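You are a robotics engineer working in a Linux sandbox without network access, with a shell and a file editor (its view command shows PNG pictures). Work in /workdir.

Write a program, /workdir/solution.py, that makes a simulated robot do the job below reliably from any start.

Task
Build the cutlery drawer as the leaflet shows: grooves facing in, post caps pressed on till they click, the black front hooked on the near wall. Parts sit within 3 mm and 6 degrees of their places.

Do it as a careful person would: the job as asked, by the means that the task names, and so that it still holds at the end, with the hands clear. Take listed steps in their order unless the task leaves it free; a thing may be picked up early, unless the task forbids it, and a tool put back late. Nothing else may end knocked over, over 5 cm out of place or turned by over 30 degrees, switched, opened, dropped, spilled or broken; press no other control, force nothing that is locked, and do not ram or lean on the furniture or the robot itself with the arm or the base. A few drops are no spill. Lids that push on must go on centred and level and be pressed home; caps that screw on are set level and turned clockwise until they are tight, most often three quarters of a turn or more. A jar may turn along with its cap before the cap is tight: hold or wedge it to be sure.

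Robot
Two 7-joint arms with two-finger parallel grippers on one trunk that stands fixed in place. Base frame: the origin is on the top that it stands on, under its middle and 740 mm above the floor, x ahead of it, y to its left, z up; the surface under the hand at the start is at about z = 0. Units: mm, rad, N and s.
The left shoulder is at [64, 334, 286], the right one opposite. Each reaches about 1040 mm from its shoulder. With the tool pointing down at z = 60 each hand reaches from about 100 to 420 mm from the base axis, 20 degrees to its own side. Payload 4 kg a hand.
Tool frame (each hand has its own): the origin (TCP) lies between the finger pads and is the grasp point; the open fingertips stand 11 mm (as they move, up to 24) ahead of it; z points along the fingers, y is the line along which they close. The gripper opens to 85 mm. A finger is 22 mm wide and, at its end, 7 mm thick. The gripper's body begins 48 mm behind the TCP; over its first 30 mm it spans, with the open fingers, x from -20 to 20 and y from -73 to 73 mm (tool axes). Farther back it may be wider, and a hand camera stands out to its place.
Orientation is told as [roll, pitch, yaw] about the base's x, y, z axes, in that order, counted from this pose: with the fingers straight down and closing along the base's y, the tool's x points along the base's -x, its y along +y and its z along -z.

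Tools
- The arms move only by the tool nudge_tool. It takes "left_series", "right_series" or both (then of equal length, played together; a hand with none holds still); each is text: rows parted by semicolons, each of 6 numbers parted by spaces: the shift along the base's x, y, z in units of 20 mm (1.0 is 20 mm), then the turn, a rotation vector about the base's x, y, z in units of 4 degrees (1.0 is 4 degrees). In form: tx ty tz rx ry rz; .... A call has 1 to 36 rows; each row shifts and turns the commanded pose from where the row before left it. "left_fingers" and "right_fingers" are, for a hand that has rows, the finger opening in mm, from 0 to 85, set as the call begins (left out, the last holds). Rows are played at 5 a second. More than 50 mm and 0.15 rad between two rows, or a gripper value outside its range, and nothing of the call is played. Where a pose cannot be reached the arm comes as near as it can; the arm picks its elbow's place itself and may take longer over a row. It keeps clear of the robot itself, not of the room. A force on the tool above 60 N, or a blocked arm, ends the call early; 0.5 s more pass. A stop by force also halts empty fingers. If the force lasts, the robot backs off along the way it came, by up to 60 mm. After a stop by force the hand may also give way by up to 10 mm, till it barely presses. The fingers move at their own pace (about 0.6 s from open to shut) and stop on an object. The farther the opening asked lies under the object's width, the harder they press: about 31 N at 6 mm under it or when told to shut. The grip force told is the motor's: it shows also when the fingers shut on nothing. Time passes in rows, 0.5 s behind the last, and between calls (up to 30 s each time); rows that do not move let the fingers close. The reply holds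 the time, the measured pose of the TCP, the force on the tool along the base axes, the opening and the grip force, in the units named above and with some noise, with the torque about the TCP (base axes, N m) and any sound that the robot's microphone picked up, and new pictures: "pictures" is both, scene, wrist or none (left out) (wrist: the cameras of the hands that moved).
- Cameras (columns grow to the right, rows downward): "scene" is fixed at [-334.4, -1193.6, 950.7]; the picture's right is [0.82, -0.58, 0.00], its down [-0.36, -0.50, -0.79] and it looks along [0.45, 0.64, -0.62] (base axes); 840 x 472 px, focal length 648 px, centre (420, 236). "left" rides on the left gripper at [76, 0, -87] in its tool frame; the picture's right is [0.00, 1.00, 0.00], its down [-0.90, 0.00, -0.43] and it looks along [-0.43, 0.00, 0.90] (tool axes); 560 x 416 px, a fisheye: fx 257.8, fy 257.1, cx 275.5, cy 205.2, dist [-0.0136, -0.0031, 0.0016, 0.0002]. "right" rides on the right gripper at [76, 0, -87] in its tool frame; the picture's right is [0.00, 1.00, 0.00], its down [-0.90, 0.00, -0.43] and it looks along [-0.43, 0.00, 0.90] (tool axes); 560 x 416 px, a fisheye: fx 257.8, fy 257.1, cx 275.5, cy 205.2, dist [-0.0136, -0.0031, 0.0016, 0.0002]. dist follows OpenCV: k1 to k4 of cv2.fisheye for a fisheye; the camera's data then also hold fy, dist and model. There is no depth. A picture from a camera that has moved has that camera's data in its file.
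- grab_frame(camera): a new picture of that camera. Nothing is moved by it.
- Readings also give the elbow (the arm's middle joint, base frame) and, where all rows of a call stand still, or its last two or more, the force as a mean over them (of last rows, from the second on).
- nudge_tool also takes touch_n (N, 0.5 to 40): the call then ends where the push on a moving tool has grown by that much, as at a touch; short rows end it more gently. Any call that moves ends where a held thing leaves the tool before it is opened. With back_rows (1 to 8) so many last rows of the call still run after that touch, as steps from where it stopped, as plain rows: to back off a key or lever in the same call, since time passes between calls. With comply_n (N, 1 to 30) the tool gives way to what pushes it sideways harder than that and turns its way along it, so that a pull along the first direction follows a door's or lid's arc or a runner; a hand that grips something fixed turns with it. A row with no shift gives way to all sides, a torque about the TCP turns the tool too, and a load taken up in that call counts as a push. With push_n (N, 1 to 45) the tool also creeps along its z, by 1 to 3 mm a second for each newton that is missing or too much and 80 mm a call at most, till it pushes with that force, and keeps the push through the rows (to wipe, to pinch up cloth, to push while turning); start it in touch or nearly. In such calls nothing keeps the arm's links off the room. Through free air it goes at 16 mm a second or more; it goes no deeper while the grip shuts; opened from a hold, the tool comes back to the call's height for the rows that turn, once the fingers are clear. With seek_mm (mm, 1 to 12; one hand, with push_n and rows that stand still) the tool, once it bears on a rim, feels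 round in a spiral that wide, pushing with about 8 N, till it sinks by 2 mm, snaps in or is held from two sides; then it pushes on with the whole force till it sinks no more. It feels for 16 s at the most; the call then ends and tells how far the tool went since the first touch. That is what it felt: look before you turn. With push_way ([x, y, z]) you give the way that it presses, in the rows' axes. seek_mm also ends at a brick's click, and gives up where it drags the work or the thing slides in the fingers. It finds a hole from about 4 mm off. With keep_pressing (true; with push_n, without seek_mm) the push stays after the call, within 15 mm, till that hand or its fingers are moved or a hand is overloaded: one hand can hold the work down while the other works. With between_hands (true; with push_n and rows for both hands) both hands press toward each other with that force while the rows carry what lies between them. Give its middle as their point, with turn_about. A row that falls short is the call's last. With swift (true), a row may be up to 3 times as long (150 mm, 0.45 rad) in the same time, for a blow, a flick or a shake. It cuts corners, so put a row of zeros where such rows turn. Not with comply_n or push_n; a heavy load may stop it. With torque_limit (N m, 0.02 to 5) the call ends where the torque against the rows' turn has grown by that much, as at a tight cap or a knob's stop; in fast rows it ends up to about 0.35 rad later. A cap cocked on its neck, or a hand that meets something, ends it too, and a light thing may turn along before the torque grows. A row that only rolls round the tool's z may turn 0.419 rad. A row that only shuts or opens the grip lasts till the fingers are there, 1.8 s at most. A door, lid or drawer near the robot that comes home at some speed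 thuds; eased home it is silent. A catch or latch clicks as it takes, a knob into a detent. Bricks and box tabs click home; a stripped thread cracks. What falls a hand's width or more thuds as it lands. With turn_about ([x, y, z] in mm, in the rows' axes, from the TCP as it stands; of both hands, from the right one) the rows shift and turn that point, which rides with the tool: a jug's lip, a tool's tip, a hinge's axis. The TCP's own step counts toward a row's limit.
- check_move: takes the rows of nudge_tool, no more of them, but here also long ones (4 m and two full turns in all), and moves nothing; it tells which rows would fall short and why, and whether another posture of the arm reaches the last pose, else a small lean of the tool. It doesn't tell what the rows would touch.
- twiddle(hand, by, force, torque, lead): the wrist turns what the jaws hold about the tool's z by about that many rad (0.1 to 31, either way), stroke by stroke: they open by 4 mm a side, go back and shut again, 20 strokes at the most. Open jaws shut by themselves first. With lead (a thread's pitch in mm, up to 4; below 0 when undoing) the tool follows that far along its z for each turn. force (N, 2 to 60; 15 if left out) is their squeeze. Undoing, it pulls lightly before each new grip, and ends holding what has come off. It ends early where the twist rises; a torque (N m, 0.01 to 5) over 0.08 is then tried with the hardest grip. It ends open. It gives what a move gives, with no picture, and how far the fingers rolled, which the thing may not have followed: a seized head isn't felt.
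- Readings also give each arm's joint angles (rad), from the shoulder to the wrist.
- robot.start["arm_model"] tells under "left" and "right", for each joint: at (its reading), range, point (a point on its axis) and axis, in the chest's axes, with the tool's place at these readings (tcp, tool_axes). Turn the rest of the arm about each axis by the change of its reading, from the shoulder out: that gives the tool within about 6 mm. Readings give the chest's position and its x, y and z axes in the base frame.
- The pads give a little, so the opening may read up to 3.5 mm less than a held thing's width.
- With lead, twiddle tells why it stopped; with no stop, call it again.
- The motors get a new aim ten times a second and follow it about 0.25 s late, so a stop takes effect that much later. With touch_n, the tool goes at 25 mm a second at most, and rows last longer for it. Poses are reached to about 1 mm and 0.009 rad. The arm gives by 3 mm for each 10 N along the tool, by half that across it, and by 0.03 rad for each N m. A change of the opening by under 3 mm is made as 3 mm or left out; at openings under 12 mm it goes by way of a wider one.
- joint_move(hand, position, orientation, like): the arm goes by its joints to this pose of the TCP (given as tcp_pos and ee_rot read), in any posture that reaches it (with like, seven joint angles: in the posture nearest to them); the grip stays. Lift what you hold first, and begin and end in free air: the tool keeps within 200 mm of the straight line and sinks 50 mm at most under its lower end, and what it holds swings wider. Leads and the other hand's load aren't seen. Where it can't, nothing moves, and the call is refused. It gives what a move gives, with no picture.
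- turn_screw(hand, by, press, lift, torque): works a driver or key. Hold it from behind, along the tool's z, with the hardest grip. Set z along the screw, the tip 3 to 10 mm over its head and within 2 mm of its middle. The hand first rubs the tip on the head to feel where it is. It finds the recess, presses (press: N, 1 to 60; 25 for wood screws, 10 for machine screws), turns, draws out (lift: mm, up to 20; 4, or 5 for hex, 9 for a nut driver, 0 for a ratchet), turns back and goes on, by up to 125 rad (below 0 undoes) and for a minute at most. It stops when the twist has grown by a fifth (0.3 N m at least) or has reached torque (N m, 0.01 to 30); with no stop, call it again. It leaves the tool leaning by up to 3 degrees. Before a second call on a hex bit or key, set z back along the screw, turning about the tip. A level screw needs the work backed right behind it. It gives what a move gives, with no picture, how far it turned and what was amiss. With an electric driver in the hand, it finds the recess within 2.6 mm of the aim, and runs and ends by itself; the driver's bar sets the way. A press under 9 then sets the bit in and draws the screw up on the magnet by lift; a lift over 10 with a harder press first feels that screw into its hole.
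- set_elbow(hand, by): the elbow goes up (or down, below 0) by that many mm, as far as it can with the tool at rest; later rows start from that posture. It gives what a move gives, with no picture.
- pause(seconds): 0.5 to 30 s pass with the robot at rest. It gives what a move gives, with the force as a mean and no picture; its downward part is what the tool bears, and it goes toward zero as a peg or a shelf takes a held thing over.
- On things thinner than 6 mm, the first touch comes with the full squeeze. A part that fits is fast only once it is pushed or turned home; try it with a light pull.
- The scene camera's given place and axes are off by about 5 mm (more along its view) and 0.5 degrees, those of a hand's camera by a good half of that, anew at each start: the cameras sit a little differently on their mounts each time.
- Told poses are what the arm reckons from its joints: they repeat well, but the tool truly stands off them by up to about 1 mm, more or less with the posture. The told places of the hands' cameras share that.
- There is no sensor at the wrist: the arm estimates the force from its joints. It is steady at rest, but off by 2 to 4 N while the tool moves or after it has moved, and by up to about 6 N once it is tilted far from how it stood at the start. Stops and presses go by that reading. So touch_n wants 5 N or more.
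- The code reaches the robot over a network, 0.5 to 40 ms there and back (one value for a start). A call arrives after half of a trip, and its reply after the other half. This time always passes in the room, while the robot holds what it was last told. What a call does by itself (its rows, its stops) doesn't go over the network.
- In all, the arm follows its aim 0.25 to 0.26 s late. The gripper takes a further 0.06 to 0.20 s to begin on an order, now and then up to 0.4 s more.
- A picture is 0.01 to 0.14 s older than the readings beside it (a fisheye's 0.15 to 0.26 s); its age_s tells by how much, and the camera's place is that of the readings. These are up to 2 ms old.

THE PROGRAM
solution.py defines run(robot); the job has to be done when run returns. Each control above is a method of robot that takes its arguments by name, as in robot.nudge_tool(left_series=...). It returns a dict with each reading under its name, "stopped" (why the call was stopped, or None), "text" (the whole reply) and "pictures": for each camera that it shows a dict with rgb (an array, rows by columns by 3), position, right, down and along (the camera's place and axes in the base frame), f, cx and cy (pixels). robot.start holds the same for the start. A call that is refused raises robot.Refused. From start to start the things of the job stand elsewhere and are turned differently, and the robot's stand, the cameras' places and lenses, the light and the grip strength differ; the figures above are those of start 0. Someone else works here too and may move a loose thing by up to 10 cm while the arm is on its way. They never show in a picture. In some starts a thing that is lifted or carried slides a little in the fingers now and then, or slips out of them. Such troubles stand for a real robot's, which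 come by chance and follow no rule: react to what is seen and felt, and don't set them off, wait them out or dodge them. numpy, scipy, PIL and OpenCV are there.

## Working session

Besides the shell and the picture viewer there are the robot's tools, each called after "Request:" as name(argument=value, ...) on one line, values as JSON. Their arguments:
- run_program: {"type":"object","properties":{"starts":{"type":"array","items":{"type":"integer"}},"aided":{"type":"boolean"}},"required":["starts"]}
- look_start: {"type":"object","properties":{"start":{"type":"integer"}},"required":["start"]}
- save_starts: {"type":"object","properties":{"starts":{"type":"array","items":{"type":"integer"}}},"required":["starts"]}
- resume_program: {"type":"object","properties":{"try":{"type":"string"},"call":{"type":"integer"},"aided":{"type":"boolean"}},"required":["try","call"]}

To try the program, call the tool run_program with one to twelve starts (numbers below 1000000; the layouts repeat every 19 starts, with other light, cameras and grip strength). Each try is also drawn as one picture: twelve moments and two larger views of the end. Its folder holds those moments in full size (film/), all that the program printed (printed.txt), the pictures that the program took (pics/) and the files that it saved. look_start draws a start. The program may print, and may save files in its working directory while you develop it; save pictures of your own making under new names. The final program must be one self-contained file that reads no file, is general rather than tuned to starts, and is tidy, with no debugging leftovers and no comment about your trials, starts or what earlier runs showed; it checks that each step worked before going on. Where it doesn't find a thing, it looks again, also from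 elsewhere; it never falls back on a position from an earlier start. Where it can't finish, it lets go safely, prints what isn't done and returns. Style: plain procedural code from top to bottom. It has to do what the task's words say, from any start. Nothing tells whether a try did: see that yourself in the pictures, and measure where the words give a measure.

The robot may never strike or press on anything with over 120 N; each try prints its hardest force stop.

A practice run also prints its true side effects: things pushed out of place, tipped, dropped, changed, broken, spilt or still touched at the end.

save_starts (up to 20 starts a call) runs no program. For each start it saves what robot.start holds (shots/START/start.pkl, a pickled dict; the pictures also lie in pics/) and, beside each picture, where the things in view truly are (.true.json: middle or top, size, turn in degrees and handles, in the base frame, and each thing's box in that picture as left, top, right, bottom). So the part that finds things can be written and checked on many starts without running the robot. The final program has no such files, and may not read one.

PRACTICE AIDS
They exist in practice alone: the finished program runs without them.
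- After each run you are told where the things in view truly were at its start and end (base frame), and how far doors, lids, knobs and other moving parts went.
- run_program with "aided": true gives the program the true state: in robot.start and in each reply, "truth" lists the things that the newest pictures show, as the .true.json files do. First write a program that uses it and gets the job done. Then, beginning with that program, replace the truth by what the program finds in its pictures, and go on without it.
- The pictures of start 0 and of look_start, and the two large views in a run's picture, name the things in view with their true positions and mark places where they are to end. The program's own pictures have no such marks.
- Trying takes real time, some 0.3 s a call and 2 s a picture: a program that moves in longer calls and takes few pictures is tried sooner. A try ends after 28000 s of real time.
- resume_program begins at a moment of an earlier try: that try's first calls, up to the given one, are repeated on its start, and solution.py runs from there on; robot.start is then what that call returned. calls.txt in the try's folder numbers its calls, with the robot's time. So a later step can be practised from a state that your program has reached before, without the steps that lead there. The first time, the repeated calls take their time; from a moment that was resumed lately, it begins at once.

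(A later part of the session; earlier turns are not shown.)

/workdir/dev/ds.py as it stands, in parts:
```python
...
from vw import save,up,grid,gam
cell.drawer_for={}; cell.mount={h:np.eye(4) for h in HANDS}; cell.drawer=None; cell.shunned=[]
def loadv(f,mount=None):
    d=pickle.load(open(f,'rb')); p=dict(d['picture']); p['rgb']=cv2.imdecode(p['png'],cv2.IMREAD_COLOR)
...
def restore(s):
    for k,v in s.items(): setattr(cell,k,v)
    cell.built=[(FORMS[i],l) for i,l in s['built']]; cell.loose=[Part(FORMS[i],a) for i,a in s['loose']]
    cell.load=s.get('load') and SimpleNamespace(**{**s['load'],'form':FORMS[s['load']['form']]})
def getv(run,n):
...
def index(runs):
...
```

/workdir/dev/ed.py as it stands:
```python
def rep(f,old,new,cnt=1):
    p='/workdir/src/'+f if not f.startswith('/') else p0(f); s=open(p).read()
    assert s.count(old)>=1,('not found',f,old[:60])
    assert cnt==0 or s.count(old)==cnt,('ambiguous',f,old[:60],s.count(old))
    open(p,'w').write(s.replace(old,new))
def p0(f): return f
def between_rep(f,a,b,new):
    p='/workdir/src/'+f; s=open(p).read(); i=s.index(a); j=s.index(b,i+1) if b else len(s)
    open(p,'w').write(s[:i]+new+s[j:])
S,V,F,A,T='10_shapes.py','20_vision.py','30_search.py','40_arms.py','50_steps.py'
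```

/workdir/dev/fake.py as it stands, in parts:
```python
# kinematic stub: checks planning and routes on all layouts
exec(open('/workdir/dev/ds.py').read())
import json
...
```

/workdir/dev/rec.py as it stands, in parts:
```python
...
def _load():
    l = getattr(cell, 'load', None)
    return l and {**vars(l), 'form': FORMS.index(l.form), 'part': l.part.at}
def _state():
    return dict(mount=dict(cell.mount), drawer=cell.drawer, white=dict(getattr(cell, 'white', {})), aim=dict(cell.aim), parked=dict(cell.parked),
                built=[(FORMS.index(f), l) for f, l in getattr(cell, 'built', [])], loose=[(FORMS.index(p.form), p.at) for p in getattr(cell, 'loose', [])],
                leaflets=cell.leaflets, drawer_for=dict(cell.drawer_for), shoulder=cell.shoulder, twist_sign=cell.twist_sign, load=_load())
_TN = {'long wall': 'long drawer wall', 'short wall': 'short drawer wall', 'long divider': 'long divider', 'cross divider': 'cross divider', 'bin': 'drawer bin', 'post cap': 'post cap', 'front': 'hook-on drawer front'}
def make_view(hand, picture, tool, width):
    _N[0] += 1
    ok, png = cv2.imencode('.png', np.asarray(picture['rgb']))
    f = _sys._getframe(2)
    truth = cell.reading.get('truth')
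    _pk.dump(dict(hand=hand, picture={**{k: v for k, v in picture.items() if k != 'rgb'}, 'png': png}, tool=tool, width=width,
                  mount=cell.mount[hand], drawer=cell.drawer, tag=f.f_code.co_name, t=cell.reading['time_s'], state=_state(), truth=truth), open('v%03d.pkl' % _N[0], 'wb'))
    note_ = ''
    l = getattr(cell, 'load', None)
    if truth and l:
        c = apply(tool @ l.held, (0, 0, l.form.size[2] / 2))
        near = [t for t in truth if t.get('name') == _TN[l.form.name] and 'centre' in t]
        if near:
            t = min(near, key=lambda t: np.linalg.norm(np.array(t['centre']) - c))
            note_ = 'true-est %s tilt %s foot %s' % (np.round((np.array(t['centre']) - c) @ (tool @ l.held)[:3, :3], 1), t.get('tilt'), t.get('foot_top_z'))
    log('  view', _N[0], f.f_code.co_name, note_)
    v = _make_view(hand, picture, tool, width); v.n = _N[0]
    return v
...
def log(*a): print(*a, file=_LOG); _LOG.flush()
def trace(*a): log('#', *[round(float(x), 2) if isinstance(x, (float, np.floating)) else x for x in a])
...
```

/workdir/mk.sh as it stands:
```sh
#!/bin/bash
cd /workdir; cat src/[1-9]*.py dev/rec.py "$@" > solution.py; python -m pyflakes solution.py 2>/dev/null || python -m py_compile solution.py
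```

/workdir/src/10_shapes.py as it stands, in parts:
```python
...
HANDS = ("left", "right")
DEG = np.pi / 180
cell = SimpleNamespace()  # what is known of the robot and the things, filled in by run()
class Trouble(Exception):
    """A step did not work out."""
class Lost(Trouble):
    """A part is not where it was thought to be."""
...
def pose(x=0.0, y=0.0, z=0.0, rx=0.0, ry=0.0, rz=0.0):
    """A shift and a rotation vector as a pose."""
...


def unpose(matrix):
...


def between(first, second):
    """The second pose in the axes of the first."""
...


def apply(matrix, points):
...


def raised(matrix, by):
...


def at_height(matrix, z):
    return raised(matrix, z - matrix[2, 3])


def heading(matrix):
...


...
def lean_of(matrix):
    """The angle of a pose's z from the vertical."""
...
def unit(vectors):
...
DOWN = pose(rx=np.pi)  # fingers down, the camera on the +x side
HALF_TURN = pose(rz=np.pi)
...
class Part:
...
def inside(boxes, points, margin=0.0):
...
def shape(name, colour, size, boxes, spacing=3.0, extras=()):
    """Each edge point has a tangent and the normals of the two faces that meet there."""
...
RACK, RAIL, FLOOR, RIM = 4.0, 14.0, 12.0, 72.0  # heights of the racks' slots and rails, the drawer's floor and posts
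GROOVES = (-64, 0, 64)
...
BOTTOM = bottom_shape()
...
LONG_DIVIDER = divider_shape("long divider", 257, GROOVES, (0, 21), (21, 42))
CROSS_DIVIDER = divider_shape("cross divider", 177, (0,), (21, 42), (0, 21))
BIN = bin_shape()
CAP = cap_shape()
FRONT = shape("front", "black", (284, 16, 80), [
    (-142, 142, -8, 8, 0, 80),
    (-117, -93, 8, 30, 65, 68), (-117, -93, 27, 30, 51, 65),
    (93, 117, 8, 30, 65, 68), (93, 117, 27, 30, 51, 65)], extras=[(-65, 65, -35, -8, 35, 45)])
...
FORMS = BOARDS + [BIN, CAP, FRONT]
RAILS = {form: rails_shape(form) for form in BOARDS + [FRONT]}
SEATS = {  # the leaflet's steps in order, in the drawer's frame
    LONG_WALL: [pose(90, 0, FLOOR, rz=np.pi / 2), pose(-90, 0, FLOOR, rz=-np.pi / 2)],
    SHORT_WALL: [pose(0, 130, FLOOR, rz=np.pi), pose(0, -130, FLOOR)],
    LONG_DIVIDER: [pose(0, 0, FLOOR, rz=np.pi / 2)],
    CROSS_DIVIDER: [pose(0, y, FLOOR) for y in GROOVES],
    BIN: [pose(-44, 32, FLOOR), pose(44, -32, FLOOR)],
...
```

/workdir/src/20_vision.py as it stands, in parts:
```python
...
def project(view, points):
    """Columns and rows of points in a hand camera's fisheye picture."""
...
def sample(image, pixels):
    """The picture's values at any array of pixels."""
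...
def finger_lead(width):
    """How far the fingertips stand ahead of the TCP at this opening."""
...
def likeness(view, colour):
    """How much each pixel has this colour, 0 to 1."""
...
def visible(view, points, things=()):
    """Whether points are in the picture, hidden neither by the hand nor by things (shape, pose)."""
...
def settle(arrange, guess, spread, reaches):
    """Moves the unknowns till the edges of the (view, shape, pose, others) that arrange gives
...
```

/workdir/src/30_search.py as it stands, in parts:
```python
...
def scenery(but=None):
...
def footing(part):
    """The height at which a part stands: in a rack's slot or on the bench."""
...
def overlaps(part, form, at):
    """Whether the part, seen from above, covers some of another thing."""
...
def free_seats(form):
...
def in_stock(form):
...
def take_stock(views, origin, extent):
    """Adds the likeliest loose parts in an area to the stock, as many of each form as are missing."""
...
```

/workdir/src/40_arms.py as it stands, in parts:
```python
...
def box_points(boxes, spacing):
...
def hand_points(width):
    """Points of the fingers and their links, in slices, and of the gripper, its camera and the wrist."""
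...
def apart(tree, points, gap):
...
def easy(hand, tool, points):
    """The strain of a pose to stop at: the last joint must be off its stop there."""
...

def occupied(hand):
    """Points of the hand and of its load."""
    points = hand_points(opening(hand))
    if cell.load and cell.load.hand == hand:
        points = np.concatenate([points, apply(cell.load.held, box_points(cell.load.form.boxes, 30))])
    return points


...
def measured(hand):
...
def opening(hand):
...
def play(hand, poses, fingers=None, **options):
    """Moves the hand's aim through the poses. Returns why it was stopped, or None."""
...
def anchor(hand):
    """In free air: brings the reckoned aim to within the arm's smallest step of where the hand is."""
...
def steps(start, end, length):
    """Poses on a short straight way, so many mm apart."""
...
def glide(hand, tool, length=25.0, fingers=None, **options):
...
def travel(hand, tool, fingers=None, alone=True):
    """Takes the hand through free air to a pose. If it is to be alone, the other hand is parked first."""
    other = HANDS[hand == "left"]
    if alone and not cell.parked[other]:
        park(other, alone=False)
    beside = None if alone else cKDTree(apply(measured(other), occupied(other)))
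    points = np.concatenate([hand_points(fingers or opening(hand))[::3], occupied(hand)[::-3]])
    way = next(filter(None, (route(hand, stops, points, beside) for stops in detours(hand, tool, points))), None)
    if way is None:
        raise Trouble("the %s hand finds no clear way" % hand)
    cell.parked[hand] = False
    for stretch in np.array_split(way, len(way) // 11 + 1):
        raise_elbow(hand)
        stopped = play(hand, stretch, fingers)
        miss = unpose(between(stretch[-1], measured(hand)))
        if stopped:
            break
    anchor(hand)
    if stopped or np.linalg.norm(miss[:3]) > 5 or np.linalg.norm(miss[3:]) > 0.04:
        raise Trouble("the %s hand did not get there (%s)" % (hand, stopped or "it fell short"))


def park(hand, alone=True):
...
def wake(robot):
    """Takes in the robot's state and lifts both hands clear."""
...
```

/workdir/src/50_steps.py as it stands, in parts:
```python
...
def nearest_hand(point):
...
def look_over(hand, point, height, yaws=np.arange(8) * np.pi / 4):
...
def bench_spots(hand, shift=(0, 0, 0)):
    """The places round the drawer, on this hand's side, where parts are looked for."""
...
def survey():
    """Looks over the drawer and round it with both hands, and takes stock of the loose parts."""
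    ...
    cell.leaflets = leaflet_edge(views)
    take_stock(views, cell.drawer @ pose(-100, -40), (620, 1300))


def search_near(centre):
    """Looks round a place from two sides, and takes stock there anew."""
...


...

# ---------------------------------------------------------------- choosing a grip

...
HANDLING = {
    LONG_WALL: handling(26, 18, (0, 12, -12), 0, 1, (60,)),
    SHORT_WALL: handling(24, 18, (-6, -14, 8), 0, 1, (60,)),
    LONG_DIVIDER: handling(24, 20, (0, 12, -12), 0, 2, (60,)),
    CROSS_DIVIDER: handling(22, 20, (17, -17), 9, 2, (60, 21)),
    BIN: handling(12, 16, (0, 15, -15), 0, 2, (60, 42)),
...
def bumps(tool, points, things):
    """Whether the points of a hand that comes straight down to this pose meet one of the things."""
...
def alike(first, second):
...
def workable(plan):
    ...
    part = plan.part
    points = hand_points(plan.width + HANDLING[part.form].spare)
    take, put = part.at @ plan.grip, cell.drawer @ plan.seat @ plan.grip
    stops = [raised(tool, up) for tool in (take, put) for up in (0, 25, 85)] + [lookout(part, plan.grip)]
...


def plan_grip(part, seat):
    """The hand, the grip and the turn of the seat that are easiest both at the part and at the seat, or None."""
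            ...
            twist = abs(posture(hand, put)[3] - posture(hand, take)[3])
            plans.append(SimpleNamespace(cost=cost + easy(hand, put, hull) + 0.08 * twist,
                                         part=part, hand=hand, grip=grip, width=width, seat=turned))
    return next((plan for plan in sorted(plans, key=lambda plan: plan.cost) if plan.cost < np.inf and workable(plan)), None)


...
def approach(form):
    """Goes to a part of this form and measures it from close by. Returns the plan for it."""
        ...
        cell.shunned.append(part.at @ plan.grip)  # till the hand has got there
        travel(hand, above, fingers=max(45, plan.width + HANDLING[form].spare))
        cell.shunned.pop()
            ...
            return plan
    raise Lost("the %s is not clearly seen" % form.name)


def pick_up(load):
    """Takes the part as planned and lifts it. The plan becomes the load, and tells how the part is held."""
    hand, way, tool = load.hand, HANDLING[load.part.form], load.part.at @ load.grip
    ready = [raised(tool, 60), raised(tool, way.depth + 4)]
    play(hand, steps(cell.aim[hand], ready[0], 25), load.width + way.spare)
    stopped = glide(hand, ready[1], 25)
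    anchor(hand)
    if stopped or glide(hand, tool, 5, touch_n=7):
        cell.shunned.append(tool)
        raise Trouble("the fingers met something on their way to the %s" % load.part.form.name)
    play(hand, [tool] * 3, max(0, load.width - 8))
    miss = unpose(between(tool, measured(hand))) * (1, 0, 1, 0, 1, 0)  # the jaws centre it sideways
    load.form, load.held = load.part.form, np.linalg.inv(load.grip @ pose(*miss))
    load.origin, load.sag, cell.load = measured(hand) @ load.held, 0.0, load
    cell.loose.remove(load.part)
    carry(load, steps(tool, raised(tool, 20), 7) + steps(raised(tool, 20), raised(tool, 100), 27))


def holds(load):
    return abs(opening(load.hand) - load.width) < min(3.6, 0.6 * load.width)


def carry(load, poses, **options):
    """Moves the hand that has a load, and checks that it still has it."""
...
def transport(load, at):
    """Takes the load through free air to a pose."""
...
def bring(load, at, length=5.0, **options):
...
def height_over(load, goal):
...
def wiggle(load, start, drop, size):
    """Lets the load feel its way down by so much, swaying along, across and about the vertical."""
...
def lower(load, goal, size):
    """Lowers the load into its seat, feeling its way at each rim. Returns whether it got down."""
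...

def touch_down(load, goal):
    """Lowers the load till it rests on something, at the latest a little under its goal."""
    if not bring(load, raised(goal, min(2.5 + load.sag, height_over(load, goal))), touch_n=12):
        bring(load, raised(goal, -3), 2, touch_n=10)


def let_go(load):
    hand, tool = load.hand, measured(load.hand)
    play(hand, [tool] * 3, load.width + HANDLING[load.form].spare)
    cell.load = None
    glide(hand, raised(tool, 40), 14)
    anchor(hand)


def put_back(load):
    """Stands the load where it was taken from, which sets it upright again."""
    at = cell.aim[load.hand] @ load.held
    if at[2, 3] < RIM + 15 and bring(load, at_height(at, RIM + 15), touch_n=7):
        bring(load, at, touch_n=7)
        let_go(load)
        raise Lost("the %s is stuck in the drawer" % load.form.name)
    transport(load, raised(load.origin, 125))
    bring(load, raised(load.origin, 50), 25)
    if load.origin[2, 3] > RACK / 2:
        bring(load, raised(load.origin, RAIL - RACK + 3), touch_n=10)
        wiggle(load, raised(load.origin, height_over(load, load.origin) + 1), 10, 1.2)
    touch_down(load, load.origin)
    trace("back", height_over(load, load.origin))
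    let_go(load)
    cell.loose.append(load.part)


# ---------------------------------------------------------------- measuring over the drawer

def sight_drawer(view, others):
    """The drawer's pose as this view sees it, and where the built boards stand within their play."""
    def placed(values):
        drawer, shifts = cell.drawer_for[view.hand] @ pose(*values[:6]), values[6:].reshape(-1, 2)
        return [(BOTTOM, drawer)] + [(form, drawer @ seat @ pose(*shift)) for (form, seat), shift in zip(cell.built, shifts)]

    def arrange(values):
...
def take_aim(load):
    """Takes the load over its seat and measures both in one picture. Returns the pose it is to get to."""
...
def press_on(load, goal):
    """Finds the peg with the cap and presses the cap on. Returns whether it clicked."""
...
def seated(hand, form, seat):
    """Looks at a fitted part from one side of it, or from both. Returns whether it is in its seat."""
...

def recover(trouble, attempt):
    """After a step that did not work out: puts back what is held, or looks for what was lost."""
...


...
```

```bash
cd /workdir && cat > /tmp/e1.py <<'E'
exec(open('/workdir/dev/ed.py').read())
rep(A,'''def occupied(hand):
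    """Points of the hand and of its load."""
    points = hand_points(opening(hand))
''','''def occupied(hand, fingers=None):
    """Points of the hand, opened as it is or wider, and of its load."""
    points = hand_points(max(opening(hand), fingers or 0))[::3]
''')
rep(A,'points = np.concatenate([hand_points(fingers or opening(hand))[::3], occupied(hand)[::-3]])','points = occupied(hand, fingers)')
rep(T,'''    take_stock(views, cell.drawer @ pose(-100, -40), (620, 1300))
''','''    take_stock(views, cell.drawer @ pose(-100, -40), (620, 1300))
    cell.slots = [part for part in cell.loose if part.form in RAILS]
''')
between_rep(T,'def search_near(','# ---------------------------------------------------------------- choosing','''def look_about(stands):
    """The views from those of the (hand, point, height, yaws) that can be reached."""
    views = []
    for stand in stands:
        with suppress(Trouble):
            views.append(look_over(*stand))
    if not views:
        raise Trouble("no hand gets to a place to look from")
    return views


def search_near(centre):
    """Looks round a place from two sides, and takes stock there anew."""
    views = look_about([(nearest_hand(centre), centre + shift, 230) for shift in ((0, 45, 0), (0, -45, 0))])
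    cell.loose = [part for part in cell.loose if np.linalg.norm(part.at[:2, 3] - centre[:2]) > 110]
    take_stock(views, pose(*centre[:2]), (560, 560))


def search_bench(attempt):
    """Looks over the whole bench again, from other places at each attempt. Returns the views."""
    shift = apply(pose(rz=2.1 * attempt), (0, 70, 0))
    stands = [(hand, point, 290) for hand in HANDS[::-1] for point in bench_spots(hand, shift)]
    views = look_about(stands + [(nearest_hand(cell.drawer[:3, 3]), cell.drawer[:3, 3] + shift / 2, 250)])
    cell.loose = []
    take_stock(views, cell.drawer @ pose(-100, -40), (760, 1500))
    return views


''')
rep(T,'''    points = hand_points(plan.width + HANDLING[part.form].spare)
''','''    points = hand_points(plan.wide)
''')
rep(T,'''            plans.append(SimpleNamespace(cost=cost + easy(hand, put, hull) + 0.08 * twist,
                                         part=part, hand=hand, grip=grip, width=width, seat=turned))''','''            plans.append(SimpleNamespace(cost=cost + easy(hand, put, hull) + 0.08 * twist, part=part, form=form,
                                         hand=hand, grip=grip, width=width, wide=width + way.spare, seat=turned))''')
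rep(T,'fingers=max(45, plan.width + HANDLING[form].spare))','fingers=max(45, plan.wide))')
rep(T,'''    raise Lost("the %s is not clearly seen" % form.name)


def pick_up''','''    raise Lost("the %s is not clearly seen" % form.name)


def write_off(part):
    """Takes a part out of the stock, to be looked for where it was."""
    cell.loose.remove(part)
    cell.astray = part.at[:3, 3]


def close_on(load):
    """Shuts the fingers on a part. Its plan becomes the load, and tells how the part is held."""
    hand = load.hand
    play(hand, [cell.aim[hand]] * 3, max(0, load.width - 8))
    miss = unpose(between(load.part.at @ load.grip, measured(hand))) * (1, 0, 1, 0, 1, 0)  # the jaws centre it sideways
    load.held = np.linalg.inv(load.grip @ pose(*miss))
    load.origin, load.sag, cell.load = measured(hand) @ load.held, 0.0, load


def pick_up''')
between_rep(T,'def pick_up(','def holds(','''def pick_up(load):
    """Takes a standing part as planned and lifts it."""
    hand, tool = load.hand, load.part.at @ load.grip
    play(hand, steps(cell.aim[hand], raised(tool, 60), 25), load.wide)
    stopped = glide(hand, raised(tool, HANDLING[load.form].depth + 4), 25)
    anchor(hand)
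    if stopped or glide(hand, tool, 5, touch_n=7):
        cell.shunned.append(tool)
        write_off(load.part)
        raise Trouble("the fingers met something on their way to the %s" % load.form.name)
    close_on(load)
    cell.loose.remove(load.part)
    carry(load, steps(tool, raised(tool, 20), 7) + steps(raised(tool, 20), raised(tool, 100), 27))


''')
between_rep(T,'def touch_down(','# ---------------------------------------------------------------- measuring','''def touch_down(load, goal):
    """Lowers the load till it rests on something, at the latest a little under its goal."""
    if not bring(load, raised(goal, min(2.5 + load.sag, height_over(load, goal))), touch_n=12):
        bring(load, raised(goal, -5), 2, touch_n=10)


def let_go(load, way=(0, 0, 40)):
    """Opens the fingers and draws the hand back along this way."""
    hand, tool = load.hand, measured(load.hand)
    play(hand, [tool] * 3, load.wide)
    if cell.load is load:
        cell.load = None
    glide(hand, pose(*way) @ tool, 14)
    anchor(hand)


def set_down(load, at):
    """Stands the load in a rack or on the bench, and lets go of it."""
    transport(load, raised(at, 125))
    bring(load, raised(at, 50), 25)
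    if abs(at[2, 3] - RACK) < 2 and lean_of(at) < 5 * DEG:
        bring(load, raised(at, RAIL - RACK + 3), touch_n=10)
        wiggle(load, raised(at, height_over(load, at) + 1), 10, 1.2)
    touch_down(load, at)
    trace("set down", height_over(load, at))
    let_go(load, -45 * cell.aim[load.hand][:3, 2])


def put_back(load):
    """Puts the load back where it was taken from, which sets it straight again."""
    at = cell.aim[load.hand] @ load.held
    if at[2, 3] < RIM + 15 and bring(load, at_height(at, RIM + 15), touch_n=8):
        bring(load, at, touch_n=8)
        let_go(load)
        cell.astray = at[:3, 3]
        raise Trouble("the %s is stuck" % load.form.name)
    set_down(load, load.origin)
    cell.astray = load.origin[:3, 3]


''')
s=open('/workdir/src/'+T).read(); i=s.index('def recover(')
open('/workdir/src/'+T,'w').write(s[:i].rstrip()+'\n')
open('/workdir/src/70_run.py','w').write('''

# ---------------------------------------------------------------- the whole job

def free_hands():
    """Puts back what is held, or notes where it was lost, and lifts both hands clear."""
    load = cell.load
    if load and holds(load):
        put_back(load)
    elif load:
        cell.astray = (measured(load.hand) @ load.held)[:3, 3]
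        trace("LOST", np.round(cell.astray))
        let_go(load)
    for hand in HANDS:
        if measured(hand)[2, 3] < 130:
            glide(hand, at_height(measured(hand), 130), 12)
            anchor(hand)


def recover(form, trouble, attempt):
    """After a step that did not work out: frees the hands, and finds and stands up what has gone astray."""
    free_hands()
    if isinstance(trouble, Lost):
        views = search_bench(attempt)
        if len(in_stock(form)) < len(free_seats(form)):
            cell.astray = likeliest_pose(form, views, cell.drawer[:3, 3] - (100, 0, 0), (380, 720))[:3, 3]
            cell.searched.append(cell.astray)
    for _ in range(4):
        if cell.astray is not None:
            retrieve(form)
    if cell.astray is not None:
        raise Trouble("the %s cannot be stood up" % form.name)


def fit_part(form):
    """Fits one part of this form, trying again where a step fails."""
    trouble, count = None, len(cell.built)
    for attempt in range(12):
        try:
            recover(form, trouble, attempt)
            if len(cell.built) > count:  # it was found in its seat
                return
            load = approach(form)
            pick_up(load)
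            goal = take_aim(load)
            if not (press_on(load, goal) if form is CAP else lower(load, goal, 1 + 0.15 * min(attempt, 4))):
                raise Trouble("the %s does not go into its place" % form.name)
            let_go(load)
            if not seated(load.hand, form, load.seat):
                cell.astray = goal[:3, 3]
                raise Trouble("the %s is not seen in its place" % form.name)
            cell.built.append((form, load.seat))
            return
        except Trouble as error:
            trace("TROUBLE", error)
            trouble = error
    raise trouble


def run(robot):
    wake(robot)
    try:
        survey()
        for form in SEATS:
            while free_seats(form):
                fit_part(form)
    except Trouble as trouble:
        print("Not done:", trouble)
        print("Not built in:", ", ".join(form.name for form in SEATS for _ in free_seats(form)))
    for step in [free_hands] + [lambda hand=hand: park(hand) for hand in HANDS]:
        try:
            step()
        except Trouble as trouble:
            print("Not done:", trouble)
''')
open('/workdir/src/60_fallen.py','w').write('''

# ---------------------------------------------------------------- finding a part that has fallen

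ALL_ROUND = {"pale": "wood", "brown": "wood", "black": "dark"}  # tints that take in the shaded sides too
TELLTALES = {  # lines and patches that look uneven only if the part lies the way round that is supposed
    LONG_DIVIDER: [(x - 9, x + 9, y, y, 33, 33) for x in GROOVES for y in (-3.3, 3.3)],
    CROSS_DIVIDER: [(-9, 9, y, y, 7, 11) for y in (-3.3, 3.3)],
    BIN: [(-35, 35, -23, 23, 56.3, 56.3)],
    CAP: [(-6, 6, -6, 6, -0.3, -0.3)],
    FRONT: [(-20, 20, -35.3, -35.3, 28, 52)] + [(x - 25, x + 25, 30.3, 30.3, 58, 58) for x in (-105, 105)]}


def unexplained(view, form):
    """How much each pixel has the form's colour; undecided where the hand or a known thing may be the cause."""
    hidden = np.ones(view.rgb.shape[:2], np.uint8)
    cv2.circle(hidden[2:-2], (hidden.shape[1] // 2, hidden.shape[0] // 2), hidden.shape[1] // 2 - 12, 0, -1)
    things = [(other.bulk[int(other is BOTTOM):], at) for other, at in scenery() if form is not BIN or other is BIN]
    for boxes, at in things + [(view.outline, view.tool)]:
        for box in boxes:
            pixels = project(view, apply(at, box_points([box + np.tile((-1.5, 1.5), 3)], 25)))
            cv2.fillConvexPoly(hidden, cv2.convexHull(pixels.round().astype(np.int32)), 1)
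    return np.where(hidden, np.float32(0.3), likeness(view, ALL_ROUND.get(form.colour, form.colour)))


def colour_fit(form, maps, turns, middles):
    """For poses, as rotations and middles: how much more of the form's colour lies within its outline than round it."""
    half = form.size / 2 - 1.5 * (form is CAP) * np.array([1, 1, 0])
    edges = shape("", "", form.size, [np.c_[-half, half].ravel()], 30.0).edges
    within = np.random.default_rng(0).uniform(-1, 1, (48, 3)) * half
    points = np.vstack([within, edges[:, 0] + 3 * (edges[:, 2] + edges[:, 3])])
    points = np.einsum("nij,pj->npi", turns, points) + middles[:, None]
    total = 0.0
    for view, image in maps:
        eye = np.einsum("nji,nj->ni", turns, view.camera[:3, 3] - middles)
        facing = np.einsum("pkj,npj->npk", edges[:, 2:], eye[:, None] - edges[:, 0]) > 0
        outline, values = facing[..., 0] != facing[..., 1], sample(image, project(view, points))
        total = total + values[:, :48].mean(1) - (values[:, 48:] * outline).sum(1) / (outline.sum(1) + 1e-6)
    return total / len(maps) - 0.03 * np.maximum(np.abs(turns[:, 2]) @ half - middles[:, 2] - 1, 0)


def likeliest_pose(form, views, centre, reach):
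    """The pose, however turned, in which a part near the centre best explains the colours in the views."""
    chance, half = np.random.default_rng(0), form.size / 2
    maps = [(view, unexplained(view, form)) for view in views]
    cloud = centre * (1, 1, 0) + chance.uniform((-1, -1, 0), (1, 1, 1), (int(3 * np.prod(reach)) + 30000, 3)) * (*reach, 110)
    if max(reach) > 300:
        cloud = cloud[[apart(cKDTree([*cell.searched, (0, 0, 0)]) if False else None, point, 60) for point in cloud[:0]] or slice(None)]
    heat = sum(sample(image - cv2.GaussianBlur(image, (0, 0), half[2]), project(view, cloud)) for view, image in maps)
    middles = np.tile(cloud[np.argsort(-heat)[:1000]], (5, 1))
    turns = Rotation.random(len(middles), random_state=0).as_matrix()
    best = np.argsort(-colour_fit(form, maps, turns, middles))[:48]
    turns, middles = turns[best], middles[best]
    levers = np.hypot(np.roll(half, 1), np.roll(half, 2))
    for step, size in enumerate(np.geomspace(min(14, half[0] / 2), 0.4, 24)):
        moves = chance.normal(0, size, (len(middles), 30, 6)) * (chance.random((len(middles), 30, 6)) < 0.5)
        moves[:, 0] = 0
        tried = (turns[:, None] @ Rotation.from_rotvec((moves[..., 3:] / levers).reshape(-1, 3)).as_matrix().reshape(-1, 30, 3, 3))
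        places = middles[:, None] + np.einsum("nij,nkj->nki", turns, moves[..., :3])
        scores = colour_fit(form, maps, tried.reshape(-1, 3, 3), places.reshape(-1, 3)).reshape(-1, 30)
        kept = np.argsort(-scores.max(1))[:max(4, 48 - 4 * step)]
        turns, middles = (values[kept, scores[kept].argmax(1)] for values in (tried, places))
    at = pose(*middles[0])
    at[:3, :3] = turns[0]
    trace("colour", scores.max(), np.round(middles[0]), np.round(np.arcsin(turns[0][2]) / DEG))
    return at @ pose(z=-half[2])


def turned_over(form, at, **turn):
    """The pose turned about the part's middle."""
    return at @ pose(z=form.size[2] / 2, **turn) @ pose(z=-form.size[2] / 2)


def lookalikes(form, at):
    """The poses in which the form has about the same outline."""
    if form is CAP:
        middle = apply(at, (0, 0, form.size[2] / 2))
        rests = [pose(), pose(rx=np.pi)] + [pose(rz=k * np.pi / 4) @ pose(ry=np.pi / 2) for k in range(8)]
        return [pose(*middle) @ rest @ pose(z=-form.size[2] / 2) for rest in rests]
    if form is BIN:
        return [turned_over(form, at, rx=k * np.pi / 2) for k in range(4)]
    return [at] + [turned_over(form, at, **{axis: np.pi}) for axis in ("rx", "ry", "rz")]


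def lowest(form, at):
    points = form.edges[:, 0] if form is CAP else box_points(form.bulk, 300)
    return apply(at, points)[:, 2].min()


def fit_anyhow(form, at, views):
    """Fits a part's edges to the views, however it lies. Returns it, with how well it fits as its score."""
    others, half = scenery(), form.size / 2
    spread = np.r_[2, 2, 2, 2 / np.hypot(np.roll(half, 1), np.roll(half, 2))]
    spread[3:] *= (3, 3, 0) if form is CAP else 1

    def placed(values):
        return at @ pose(*values[:3]) @ turned_over(form, np.eye(4), **dict(zip(("rx", "ry", "rz"), values[3:])))

    values, _, found = settle(lambda v: [(view, form, placed(v), others) for view in views], np.zeros(6), spread, (5, 3, 2))
    at, telltales = placed(values), []
    for view, box in itertools.product(views, TELLTALES.get(form, ())):
        points = apply(at, box_points([box], 2))
        points = points[visible(view, points, others + [(form, at)])]
        if len(points) > 15:
            shades = np.log(sample(view.rgb, project(view, points)) / cell.white[view.hand] + 0.05)
            telltales.append(min(shades.std(0).mean(), 0.3) - 0.1)
    trace("fit", np.round(np.arcsin(at[2, :3]) / DEG), round(found.mean(), 2), len(found), np.round(telltales, 2), round(lowest(form, at), 1))
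    score = found.sum() / (len(found) + 10) + 2 * sum(telltales) / (len(telltales) + 1) + 0.03 * min(lowest(form, at) + 2, 0)
    return Part(form, at, score)


def look_round(centre, radius, height, angles):
    """Views of a place from round about, with the camera on the far side of the hand."""
    stands = [(nearest_hand(centre), apply(pose(*centre, rz=angle), (radius, 0, 0)), height, angle + np.arange(-2, 3) * 0.6)
              for angle in angles]
    return look_about(stands)


def locate(form, place):
    """Finds a part that may lie anyhow near a place, first roughly and then from close by."""
    views = look_round(place, 60, 250, np.arange(4) * np.pi / 2)
    middle = apply(likeliest_pose(form, views, place, (230, 230)), (0, 0, form.size[2] / 2))
    views = look_round(middle, 25 + form.size[0] / 8, 125 + middle[2] / 2 + form.size[0] / 6, np.arange(1, 8, 2) * np.pi / 4)
    rough = likeliest_pose(form, views, middle, 20 + form.size[[0, 0]] / 3)
    part = max((fit_anyhow(form, at, views) for at in lookalikes(form, rough)), key=lambda part: part.score)
    trace("located", form.name, np.round(apply(part.at, (0, 0, form.size[2] / 2)), 1), np.round(np.arcsin(part.at[2, :3]) / DEG), part.score)
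    if part.score < 0.4:
        raise Lost("the %s is not found where it was lost" % form.name)
    if form.cuts and part.at[2, 2] < 0:  # a wall is the same either way up
        part.at = turned_over(form, part.at, ry=np.pi)
    return part


# ---------------------------------------------------------------- standing a fallen part up

def pinch_planes(form):
    """Planes between opposite faces that the fingers can pinch: the pose of each, its half sizes and the width."""
    length, thickness, height = form.size
    if form is CAP:
        return [(pose(z=height / 2, rz=turn * DEG), 2, height / 2, thickness) for turn in range(0, 180, 15)]
    planes = [(pose(z=height / 2), length / 2, height / 2, thickness),
              (pose(z=height / 2, rx=np.pi / 2), length / 2, thickness / 2, height)]
    if form is FRONT:  # or by its handle
        planes.append((pose(0, -30, 40, rx=np.pi / 2), 40, 5, 10))
    if form is BIN:  # or lengthwise, or by one of its walls
        planes.append((pose(z=height / 2, rz=np.pi / 2), thickness / 2, height / 2, length))
        planes += [(pose(0, side * 26.4, height / 2), length / 2, height / 2, 2.2) for side in (-1, 1)]
        planes += [(pose(side * 38.4, 0, height / 2, rz=np.pi / 2), thickness / 2, height / 2, 2.2) for side in (-1, 1)]
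    return planes


@cache
def pinches(form):
    """All grips that leave the hand clear of the part itself: cost, the tool's pose in the part's frame and width."""
    found, own = [], [(form, np.eye(4))]
    for plane, half_x, half_z, width in pinch_planes(form):
        offsets = (0, -28, 28, -45, 45) if half_x > 60 else (0, -18, 18) if half_x > 30 else (0,)
        points = hand_points(min(85, width + 18))
        for offset, angle, depth, side in itertools.product(offsets, np.arange(0, 360, 15) * DEG, (22, 15, 8.5, 5), (0, np.pi)):
            out = min(half_x / (abs(np.sin(angle)) + 1e-9), half_z / (abs(np.cos(angle)) + 1e-9))
            tips = plane @ pose(offset, ry=angle) @ pose(z=out - depth, rz=side)
            lever = abs(apply(tips, (0, 0, depth / 2))[0])
            grip = tips @ DOWN @ pose(z=-finger_lead(width))
            if lever < 50 and depth < 2 * out + 12 and has_room(grip, points, own, 0.5, -np.inf):
                found.append(((22 - depth) / 8 + lever / 18 + max(0, width - 67) / 4 + 2 * (width < 3), grip, width))
    return sorted(found, key=lambda pinch: pinch[0])


def has_room(tool, points, things, margin=2.0, bench=-0.7):
    """Whether the points of a hand that comes along its own axis to this pose keep clear of the bench and the things."""
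    points = np.concatenate([apply(tool @ pose(z=-back), points) for back in (0, 6, 17, 30, 45)])
    return points[:, 2].min() > bench and not any(
        inside(form.bulk, apply(np.linalg.inv(at), points[points[:, 2] < 130]), margin).any()
        for form, at in things if np.linalg.norm(at[:2, 3] - tool[:2, 3]) < 350)


def backed(tool, by):
    return tool @ pose(z=-by)


def takes(part):
    """The plans by which a hand can take a part as it lies, the best first."""
    plans, things, hull = [], scenery(), hand_points(45)[::11]
    for (cost, grip, width), hand in itertools.product(pinches(part.form), HANDS):
        tool = part.at @ grip
        lean = lean_of(tool @ DOWN)
        if lean < 72 * DEG:
            cost += easy(hand, tool, hull) + (lean / (35 * DEG)) ** 2 + 3 * sum(alike(tool, other) for other in cell.shunned)
            plans.append(SimpleNamespace(cost=cost, part=part, form=part.form, hand=hand, grip=grip, width=width,
                                         wide=min(85, width + 18)))
    for plan in sorted((plan for plan in plans if plan.cost < np.inf), key=lambda plan: plan.cost):
        tool, points = part.at @ plan.grip, hand_points(plan.wide)
        start = backed(tool, 45)
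        if (has_room(tool, hand_points(plan.width), things, 0.0) and has_room(tool, points, things)
                and not bumps(start, points, things + [(part.form, part.at)])
                and all(np.isfinite(easy(plan.hand, stop, points)) for stop in (tool, start, raised(tool, 110)))):
            yield plan


def free_places(form, rest):
    """Poses, each with a cost, in which the form could be set down in this attitude: in a rack or on the bare bench."""
    things = scenery()
    taken = cKDTree(np.concatenate([apply(at, box_points(other.bulk, 12))[:, :2] for other, at in things]))
    rest = raised(rest, -lowest(form, rest))
    footprint = apply(rest, box_points(form.bulk, 20))
    places = [cell.drawer @ pose(x, y, rz=yaw * DEG)
              for x, y, yaw in itertools.product(range(-280, 81, 30), range(-520, 521, 40), range(0, 360, 30))]
    room = taken.query(np.array([apply(place, footprint)[:, :2] for place in places]), distance_upper_bound=50)[0].min(1)
    found = [(2 + (50 - min(gap, 50)) / 15, place @ rest) for place, gap in zip(places, room) if gap > 18]
    for slot in cell.slots:
        if slot.form is form and lean_of(rest) < DEG and not any(overlaps(slot, part.form, part.at) for part in cell.loose):
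            found += [(0, slot.at), (0, slot.at @ HALF_TURN)]
    return found


def place_for(plan, places, usable):
    """The easiest of the places to which the plan's hand can bring the part and that is usable afterwards, or None."""
    form, points, things = plan.form, hand_points(plan.wide), scenery()
    if not places or lean_of(places[0][1] @ plan.grip @ DOWN) > 62 * DEG:
        return None
    hull = np.concatenate([points[::11], apply(np.linalg.inv(plan.grip), box_points(form.bulk, 40))])
    near = plan.part.at[:2, 3]
    ranked = sorted(((cost + easy(plan.hand, at @ plan.grip, hull) + np.linalg.norm(at[:2, 3] - near) / 300, at)
                     for cost, at in places), key=lambda place: place[0])
    fitting = (at for cost, at in ranked if cost < np.inf and has_room(at @ plan.grip, points, things)
               and not bumps(at @ plan.grip, points, things) and np.isfinite(easy(plan.hand, raised(at @ plan.grip, 125), hull)))
    return next(filter(lambda at: at is not None, (at if usable(at) else None for at in itertools.islice(fitting, 6))), None)


def meeting_pose(giver, taker):
    """A pose of the part in mid-air at which both hands can have their grips on it, or None."""
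    left, right = sorted((giver, taker), key=lambda plan: plan.hand)
    up, across = (unit(side * left.grip[:3, 2] - right.grip[:3, 2] * -side * side) for side in (1, 1))
    up, across = -unit(left.grip[:3, 2] + right.grip[:3, 2]), unit(right.grip[:3, 2] - left.grip[:3, 2])
    frame = pose(*(left.grip[:3, 3] + right.grip[:3, 3]) / 2)
    frame[:3, :3] = np.c_[np.cross(across, up), across, up]
    hull = np.concatenate([hand_points(85)[::11], apply(np.linalg.inv(giver.grip), box_points(giver.form.bulk, 40))])
    poses = [pose(x, y, z, rz=yaw * DEG) @ pose(ry=pitch * DEG) @ np.linalg.inv(frame) for x, y, z, yaw, pitch
             in itertools.product((300, 360, 240), (0, -90, 90), (180, 240), (0, -25, 25), (0, -20))]
    costs = [sum(easy(plan.hand, backed(at @ plan.grip, by), hull if plan is giver and not by else hull[:60])
                 for plan in (giver, taker) for by in (0, 110)) + (np.inf if lowest(giver.form, at) < 115 else at[2, 3] / 200)
             for at in poses]
    return poses[np.argmin(costs)] if np.isfinite(min(costs)) else None


def takers(giver):
    """The plans by which the other hand can take the part over, from above its top, the best first."""
    form, other = giver.form, HANDS[giver.hand == "left"]
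    first = cKDTree(np.concatenate([apply(giver.grip, hand_points(width)) for width in (giver.width, giver.wide)]))
    for cost, grip, width in pinches(form):
        upright = abs(grip[2, 2]) if form.cuts else -grip[2, 2]
        if cost < 3.5 and upright > 0.8 and -0.45 < grip[:3, 2] @ giver.grip[:3, 2] < 0.35 and width < 70:
            if all(apart(first, apply(backed(grip, by), hand_points(width + 30)), 14) for by in (0, 30)):
                yield SimpleNamespace(part=giver.part, form=form, hand=other, grip=grip, width=width, wide=width + 30)
''')
E
python /tmp/e1.py
```

```text
(no output)
```

```bash
cd /workdir && cat > /tmp/e1.py <<'E'
exec(open('/workdir/dev/ed.py').read())
R='60_fallen.py'; U='70_run.py'
between_rep(R,'    if max(reach) > 300:','    heat = sum','''    for place in avoid:
        cloud = cloud[np.linalg.norm(cloud[:, :2] - place[:2], axis=1) > 40 + half[0]]
''')
rep(R,'def likeliest_pose(form, views, centre, reach):','def likeliest_pose(form, views, centre, reach, avoid=()):')
rep(U,'(380, 720))[:3, 3]','(380, 720), cell.searched)[:3, 3]')
rep(R,'''    up, across = (unit(side * left.grip[:3, 2] - right.grip[:3, 2] * -side * side) for side in (1, 1))
''','')
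rep(R,'''        upright = abs(grip[2, 2]) if form.cuts else -grip[2, 2]
        if cost < 3.5 and upright > 0.8 and''','''        if cost < 3.5 and grip[2, 2] < -0.8 and''')
rep(R,'''    score = found.sum() / (len(found) + 10) + 2 * sum(telltales) / (len(telltales) + 1) + 0.03 * min(lowest(form, at) + 2, 0)
    return Part(form, at, score)''','''    likely = 0.06 * at[2, 2] + 0.03 * min(lowest(form, at) + 2, 0)
    return Part(form, at, found.sum() / (len(found) + 10) + 2 * sum(telltales) / (len(telltales) + 1) + likely)''')
rep(R,'''    return next(filter(lambda at: at is not None, (at if usable(at) else None for at in itertools.islice(fitting, 6))), None)''',
'''    return next((at for at in itertools.islice(fitting, 5) if usable(Part(form, at))), None)''')
open('/workdir/src/'+R,'a').write('''

def can_be_fitted(part):
    return any(plan_grip(part, seat) for seat in free_seats(part.form))


def plan_standing(part, plans=None):
    """The plan, with its target, by which one hand stands the part up, or None."""
    places = free_places(part.form, np.eye(4))
    for plan in itertools.islice((plan for plan in plans or takes(part) if plan.grip[2, 2] < -0.47), 8):
        plan.target = place_for(plan, places, can_be_fitted)
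        if plan.target is not None:
            return plan
    return None


def plan_rescue(part):
    """Plans for one hand, or for one and then the other: to stand the part up, or else to lay it on its side for that."""
    form, plans = part.form, list(itertools.islice(takes(part), 150))
    direct = plan_standing(part, plans) if plans else None
    if direct:
        return [direct]
    for giver in plans[:25] * (form is not CAP):
        for taker in itertools.islice(takers(giver), 4):
            giver.target = meeting_pose(giver, taker)
            if giver.target is not None and plan_standing(part, [taker]):
                return [giver, taker]
    for plan, side in itertools.product([plan for plan in plans if abs(plan.grip[2, 1]) < 0.1][:25], (1, -1)):
        rest = np.eye(4)
        rest[:3, :3] = (0, 0, side), plan.grip[:3, 1], np.cross((0, 0, side), plan.grip[:3, 1])
        if form in (BIN, CAP) and lean_of(rest @ plan.grip @ DOWN) < 55 * DEG:
            plan.target = place_for(plan, free_places(form, rest), plan_standing)
            if plan.target is not None:
                return [plan]
    raise Trouble("no hand can stand the fallen %s up" % form.name)


def reach_in(plan):
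    """Moves the open hand along its own axis to a part. Returns whether it got there; if not, it has drawn back."""
    hand, start, tool = plan.hand, cell.aim[plan.hand], plan.part.at @ plan.grip
    if not glide(hand, tool, 4, touch_n=7):
        return True
    there = between(measured(hand), tool)[2, 3] < 4  # the fingertips may touch what the part lies on
    glide(hand, backed(measured(hand), 1) if there else start, 10)
    return there


def lift_fallen(load):
    hand, tool = load.hand, load.part.at @ load.grip
    cell.shunned.append(tool)  # should this fail, another grip is tried
    travel(hand, backed(tool, 45), fingers=load.wide)
    if not reach_in(load):
        raise Trouble("the fingers met something on their way to the fallen %s" % load.form.name)
    close_on(load)
    if carry(load, steps(cell.aim[hand], raised(tool, 25), 5), touch_n=12):
        let_go(load)
        raise Trouble("the fallen %s is stuck" % load.form.name)
    carry(load, steps(cell.aim[hand], raised(tool, 110), 25))


def hand_over(giver, taker):
    """Passes the load from one hand to the other in mid-air."""
    transport(giver, giver.target)
    taker.part = Part(giver.form, measured(giver.hand) @ giver.held)
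    travel(taker.hand, backed(taker.part.at @ taker.grip, 80), fingers=taker.wide, alone=False)
    if reach_in(taker):
        close_on(taker)
    cell.load, free = (taker, giver) if cell.load is taker and holds(taker) else (giver, taker)
    let_go(free, 90)
    park(free.hand, alone=False)
    if free is taker:
        raise Trouble("the other hand did not get hold of the %s" % giver.form.name)
    taker.origin = taker.target


def retrieve(form):
    """Finds the part that has gone astray. If it neither stands nor sits in its seat, it is stood up."""
    place, cell.astray = cell.astray, None
    part = locate(form, place * (1, 1, 0))
    upright, at = lean_of(part.at) < 5 * DEG, between(cell.drawer, part.at)
    seats = [seat for seat in free_seats(form) if upright and np.linalg.norm(seat[:3, 3] - at[:3, 3]) < 3]
    if seats:
        cell.built.append((form, seats[0]))
    elif upright and abs(part.at[2, 3] - footing(part)) < 3.5 and can_be_fitted(part):
        cell.loose.append(Part(form, pose(*part.at[:3, 3], rz=heading(part.at))))
    else:
        cell.astray = part.at[:3, 3]
        plans = plan_rescue(part)
        for plan in plans: trace("rescue", plan.hand, plan.width, np.round(unpose(plan.grip), 2), np.round(unpose(plan.target), 2))
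        lift_fallen(plans[0])
        if plans[1:]:
            hand_over(*plans)
        set_down(plans[-1], plans[-1].target)
        cell.astray = plans[-1].target[:3, 3]
''')
between_rep(T,'def let_go(','def set_down(','''def let_go(load, back=45, up=0):
    """Opens the fingers and draws the hand away, back along its axis or up."""
    hand, tool = load.hand, measured(load.hand)
    play(hand, [tool] * 3, load.wide)
    if cell.load is load:
        cell.load = None
    glide(hand, raised(backed(tool, back), up), 14)
    anchor(hand)


''')
rep(T,'    let_go(load, -45 * cell.aim[load.hand][:3, 2])\n','    let_go(load)\n')
rep(T,'''        let_go(load)
        cell.astray = at[:3, 3]''','''        let_go(load, 0, 40)
        cell.astray = at[:3, 3]''')
rep(T,'''    cell.astray = load.origin[:3, 3]
''','''    if hasattr(load, "seat"):
        cell.loose.append(load.part)
    else:
        cell.astray = load.origin[:3, 3]
''')
rep(U,'''            let_go(load)
            if not seated''','''            let_go(load, 0, 40)
            if not seated''')
rep(R,'''def backed(tool, by):
    return tool @ pose(z=-by)


''','')
rep(S,'''def at_height(''','''def backed(tool, by):
    return tool @ pose(z=-by)


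def at_height(''')
E
python /tmp/e1.py
sed -i "s/leaflets=cell.leaflets, drawer_for/slots=[(FORMS.index(p.form), p.at) for p in cell.slots], astray=cell.astray, leaflets=cell.leaflets, drawer_for/; s/return l and {\*\*vars(l), 'form': FORMS.index(l.form), 'part': l.part.at}/return l and {**vars(l), 'form': FORMS.index(l.form), 'part': l.part.at}/" dev/rec.py
python - <<'E'
s=open('/workdir/dev/ds.py').read()
s=s.replace("    cell.load=s.get('load')","    cell.slots=[Part(FORMS[i],a) for i,a in s.get('slots',[])]; cell.searched=[]\n    cell.load=s.get('load')")
s=s.replace("cell.shunned=[]\n","cell.shunned=[]; cell.slots=[]\n",1)
open('/workdir/dev/ds.py','w').write(s)
s=open('/workdir/dev/rec.py').read()
s=s.replace("    f = _sys._getframe(2)\n","    f = _sys._getframe(2)\n    if f.f_back.f_code.co_name == 'look_about': f = f.f_back.f_back\n")
open('/workdir/dev/rec.py','w').write(s)
E
./mk.sh; export OMP_NUM_THREADS=1; python dev/fake.py 0 1 5; grep -n "LOST\|view.*search" runs/013_start1/log.txt runs/015_start{24,25,27,34}/log.txt runs/016_start45/log.txt | awk -F: '{print $1,$3}' | cut -c6-80 | grep LOST
```

```text
0 r0 l0 r5 r0 r0 r9 r9 r9 r0 r0 l9 r24 l5 l16 l0 | t 603 cpu 19
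1 l0 l0 l0 l0 l0 l9 l9 l9 l0 r0 l9 r0 r5 r0 l0 | t 588 cpu 19
5 l0 l5 l0 l0 l0 l9 l9 l9 lp24 l0 l16 r0 r24 r0 l5 | t 572 cpu 14
013_start1/log.txt # LOST [310. -73. 105.]
015_start24/log.txt # LOST [284. 502. 108.]
015_start25/log.txt # LOST [267. 153. 108.]
015_start34/log.txt # LOST [ 255. -791.  101.]
016_start45/log.txt # LOST [ 298. -254.  108.]
```

```bash
cd /workdir && ls && wc -l src/*.py dev/*.py && cat mk.sh
```

```text
__pycache__
dev
log.txt
mk.sh
pics
runs
shots
solution.py
src
src_012
src_014
src_015
src_016
start0
tab.py
   224 src/10_shapes.py
   170 src/20_vision.py
   174 src/30_search.py
   259 src/40_arms.py
   530 src/50_steps.py
   342 src/60_fallen.py
    74 src/70_run.py
    57 dev/cal0.py
    80 dev/ds.py
    10 dev/ed.py
    84 dev/ev.py
    65 dev/fake.py
    51 dev/rec.py
    49 dev/vw.py
    22 dev/x1.py
    25 dev/x2.py
    24 dev/x3.py
    37 dev/x4.py
    20 dev/x5.py
    26 dev/x6.py
    12 dev/x7.py
    13 dev/x8.py
    11 dev/x9.py
    69 dev/xlib.py
  2428 total
#!/bin/bash
cd /workdir; cat src/[1-9]*.py dev/rec.py "$@" > solution.py; python -m pyflakes solution.py 2>/dev/null || python -m py_compile solution.py
```

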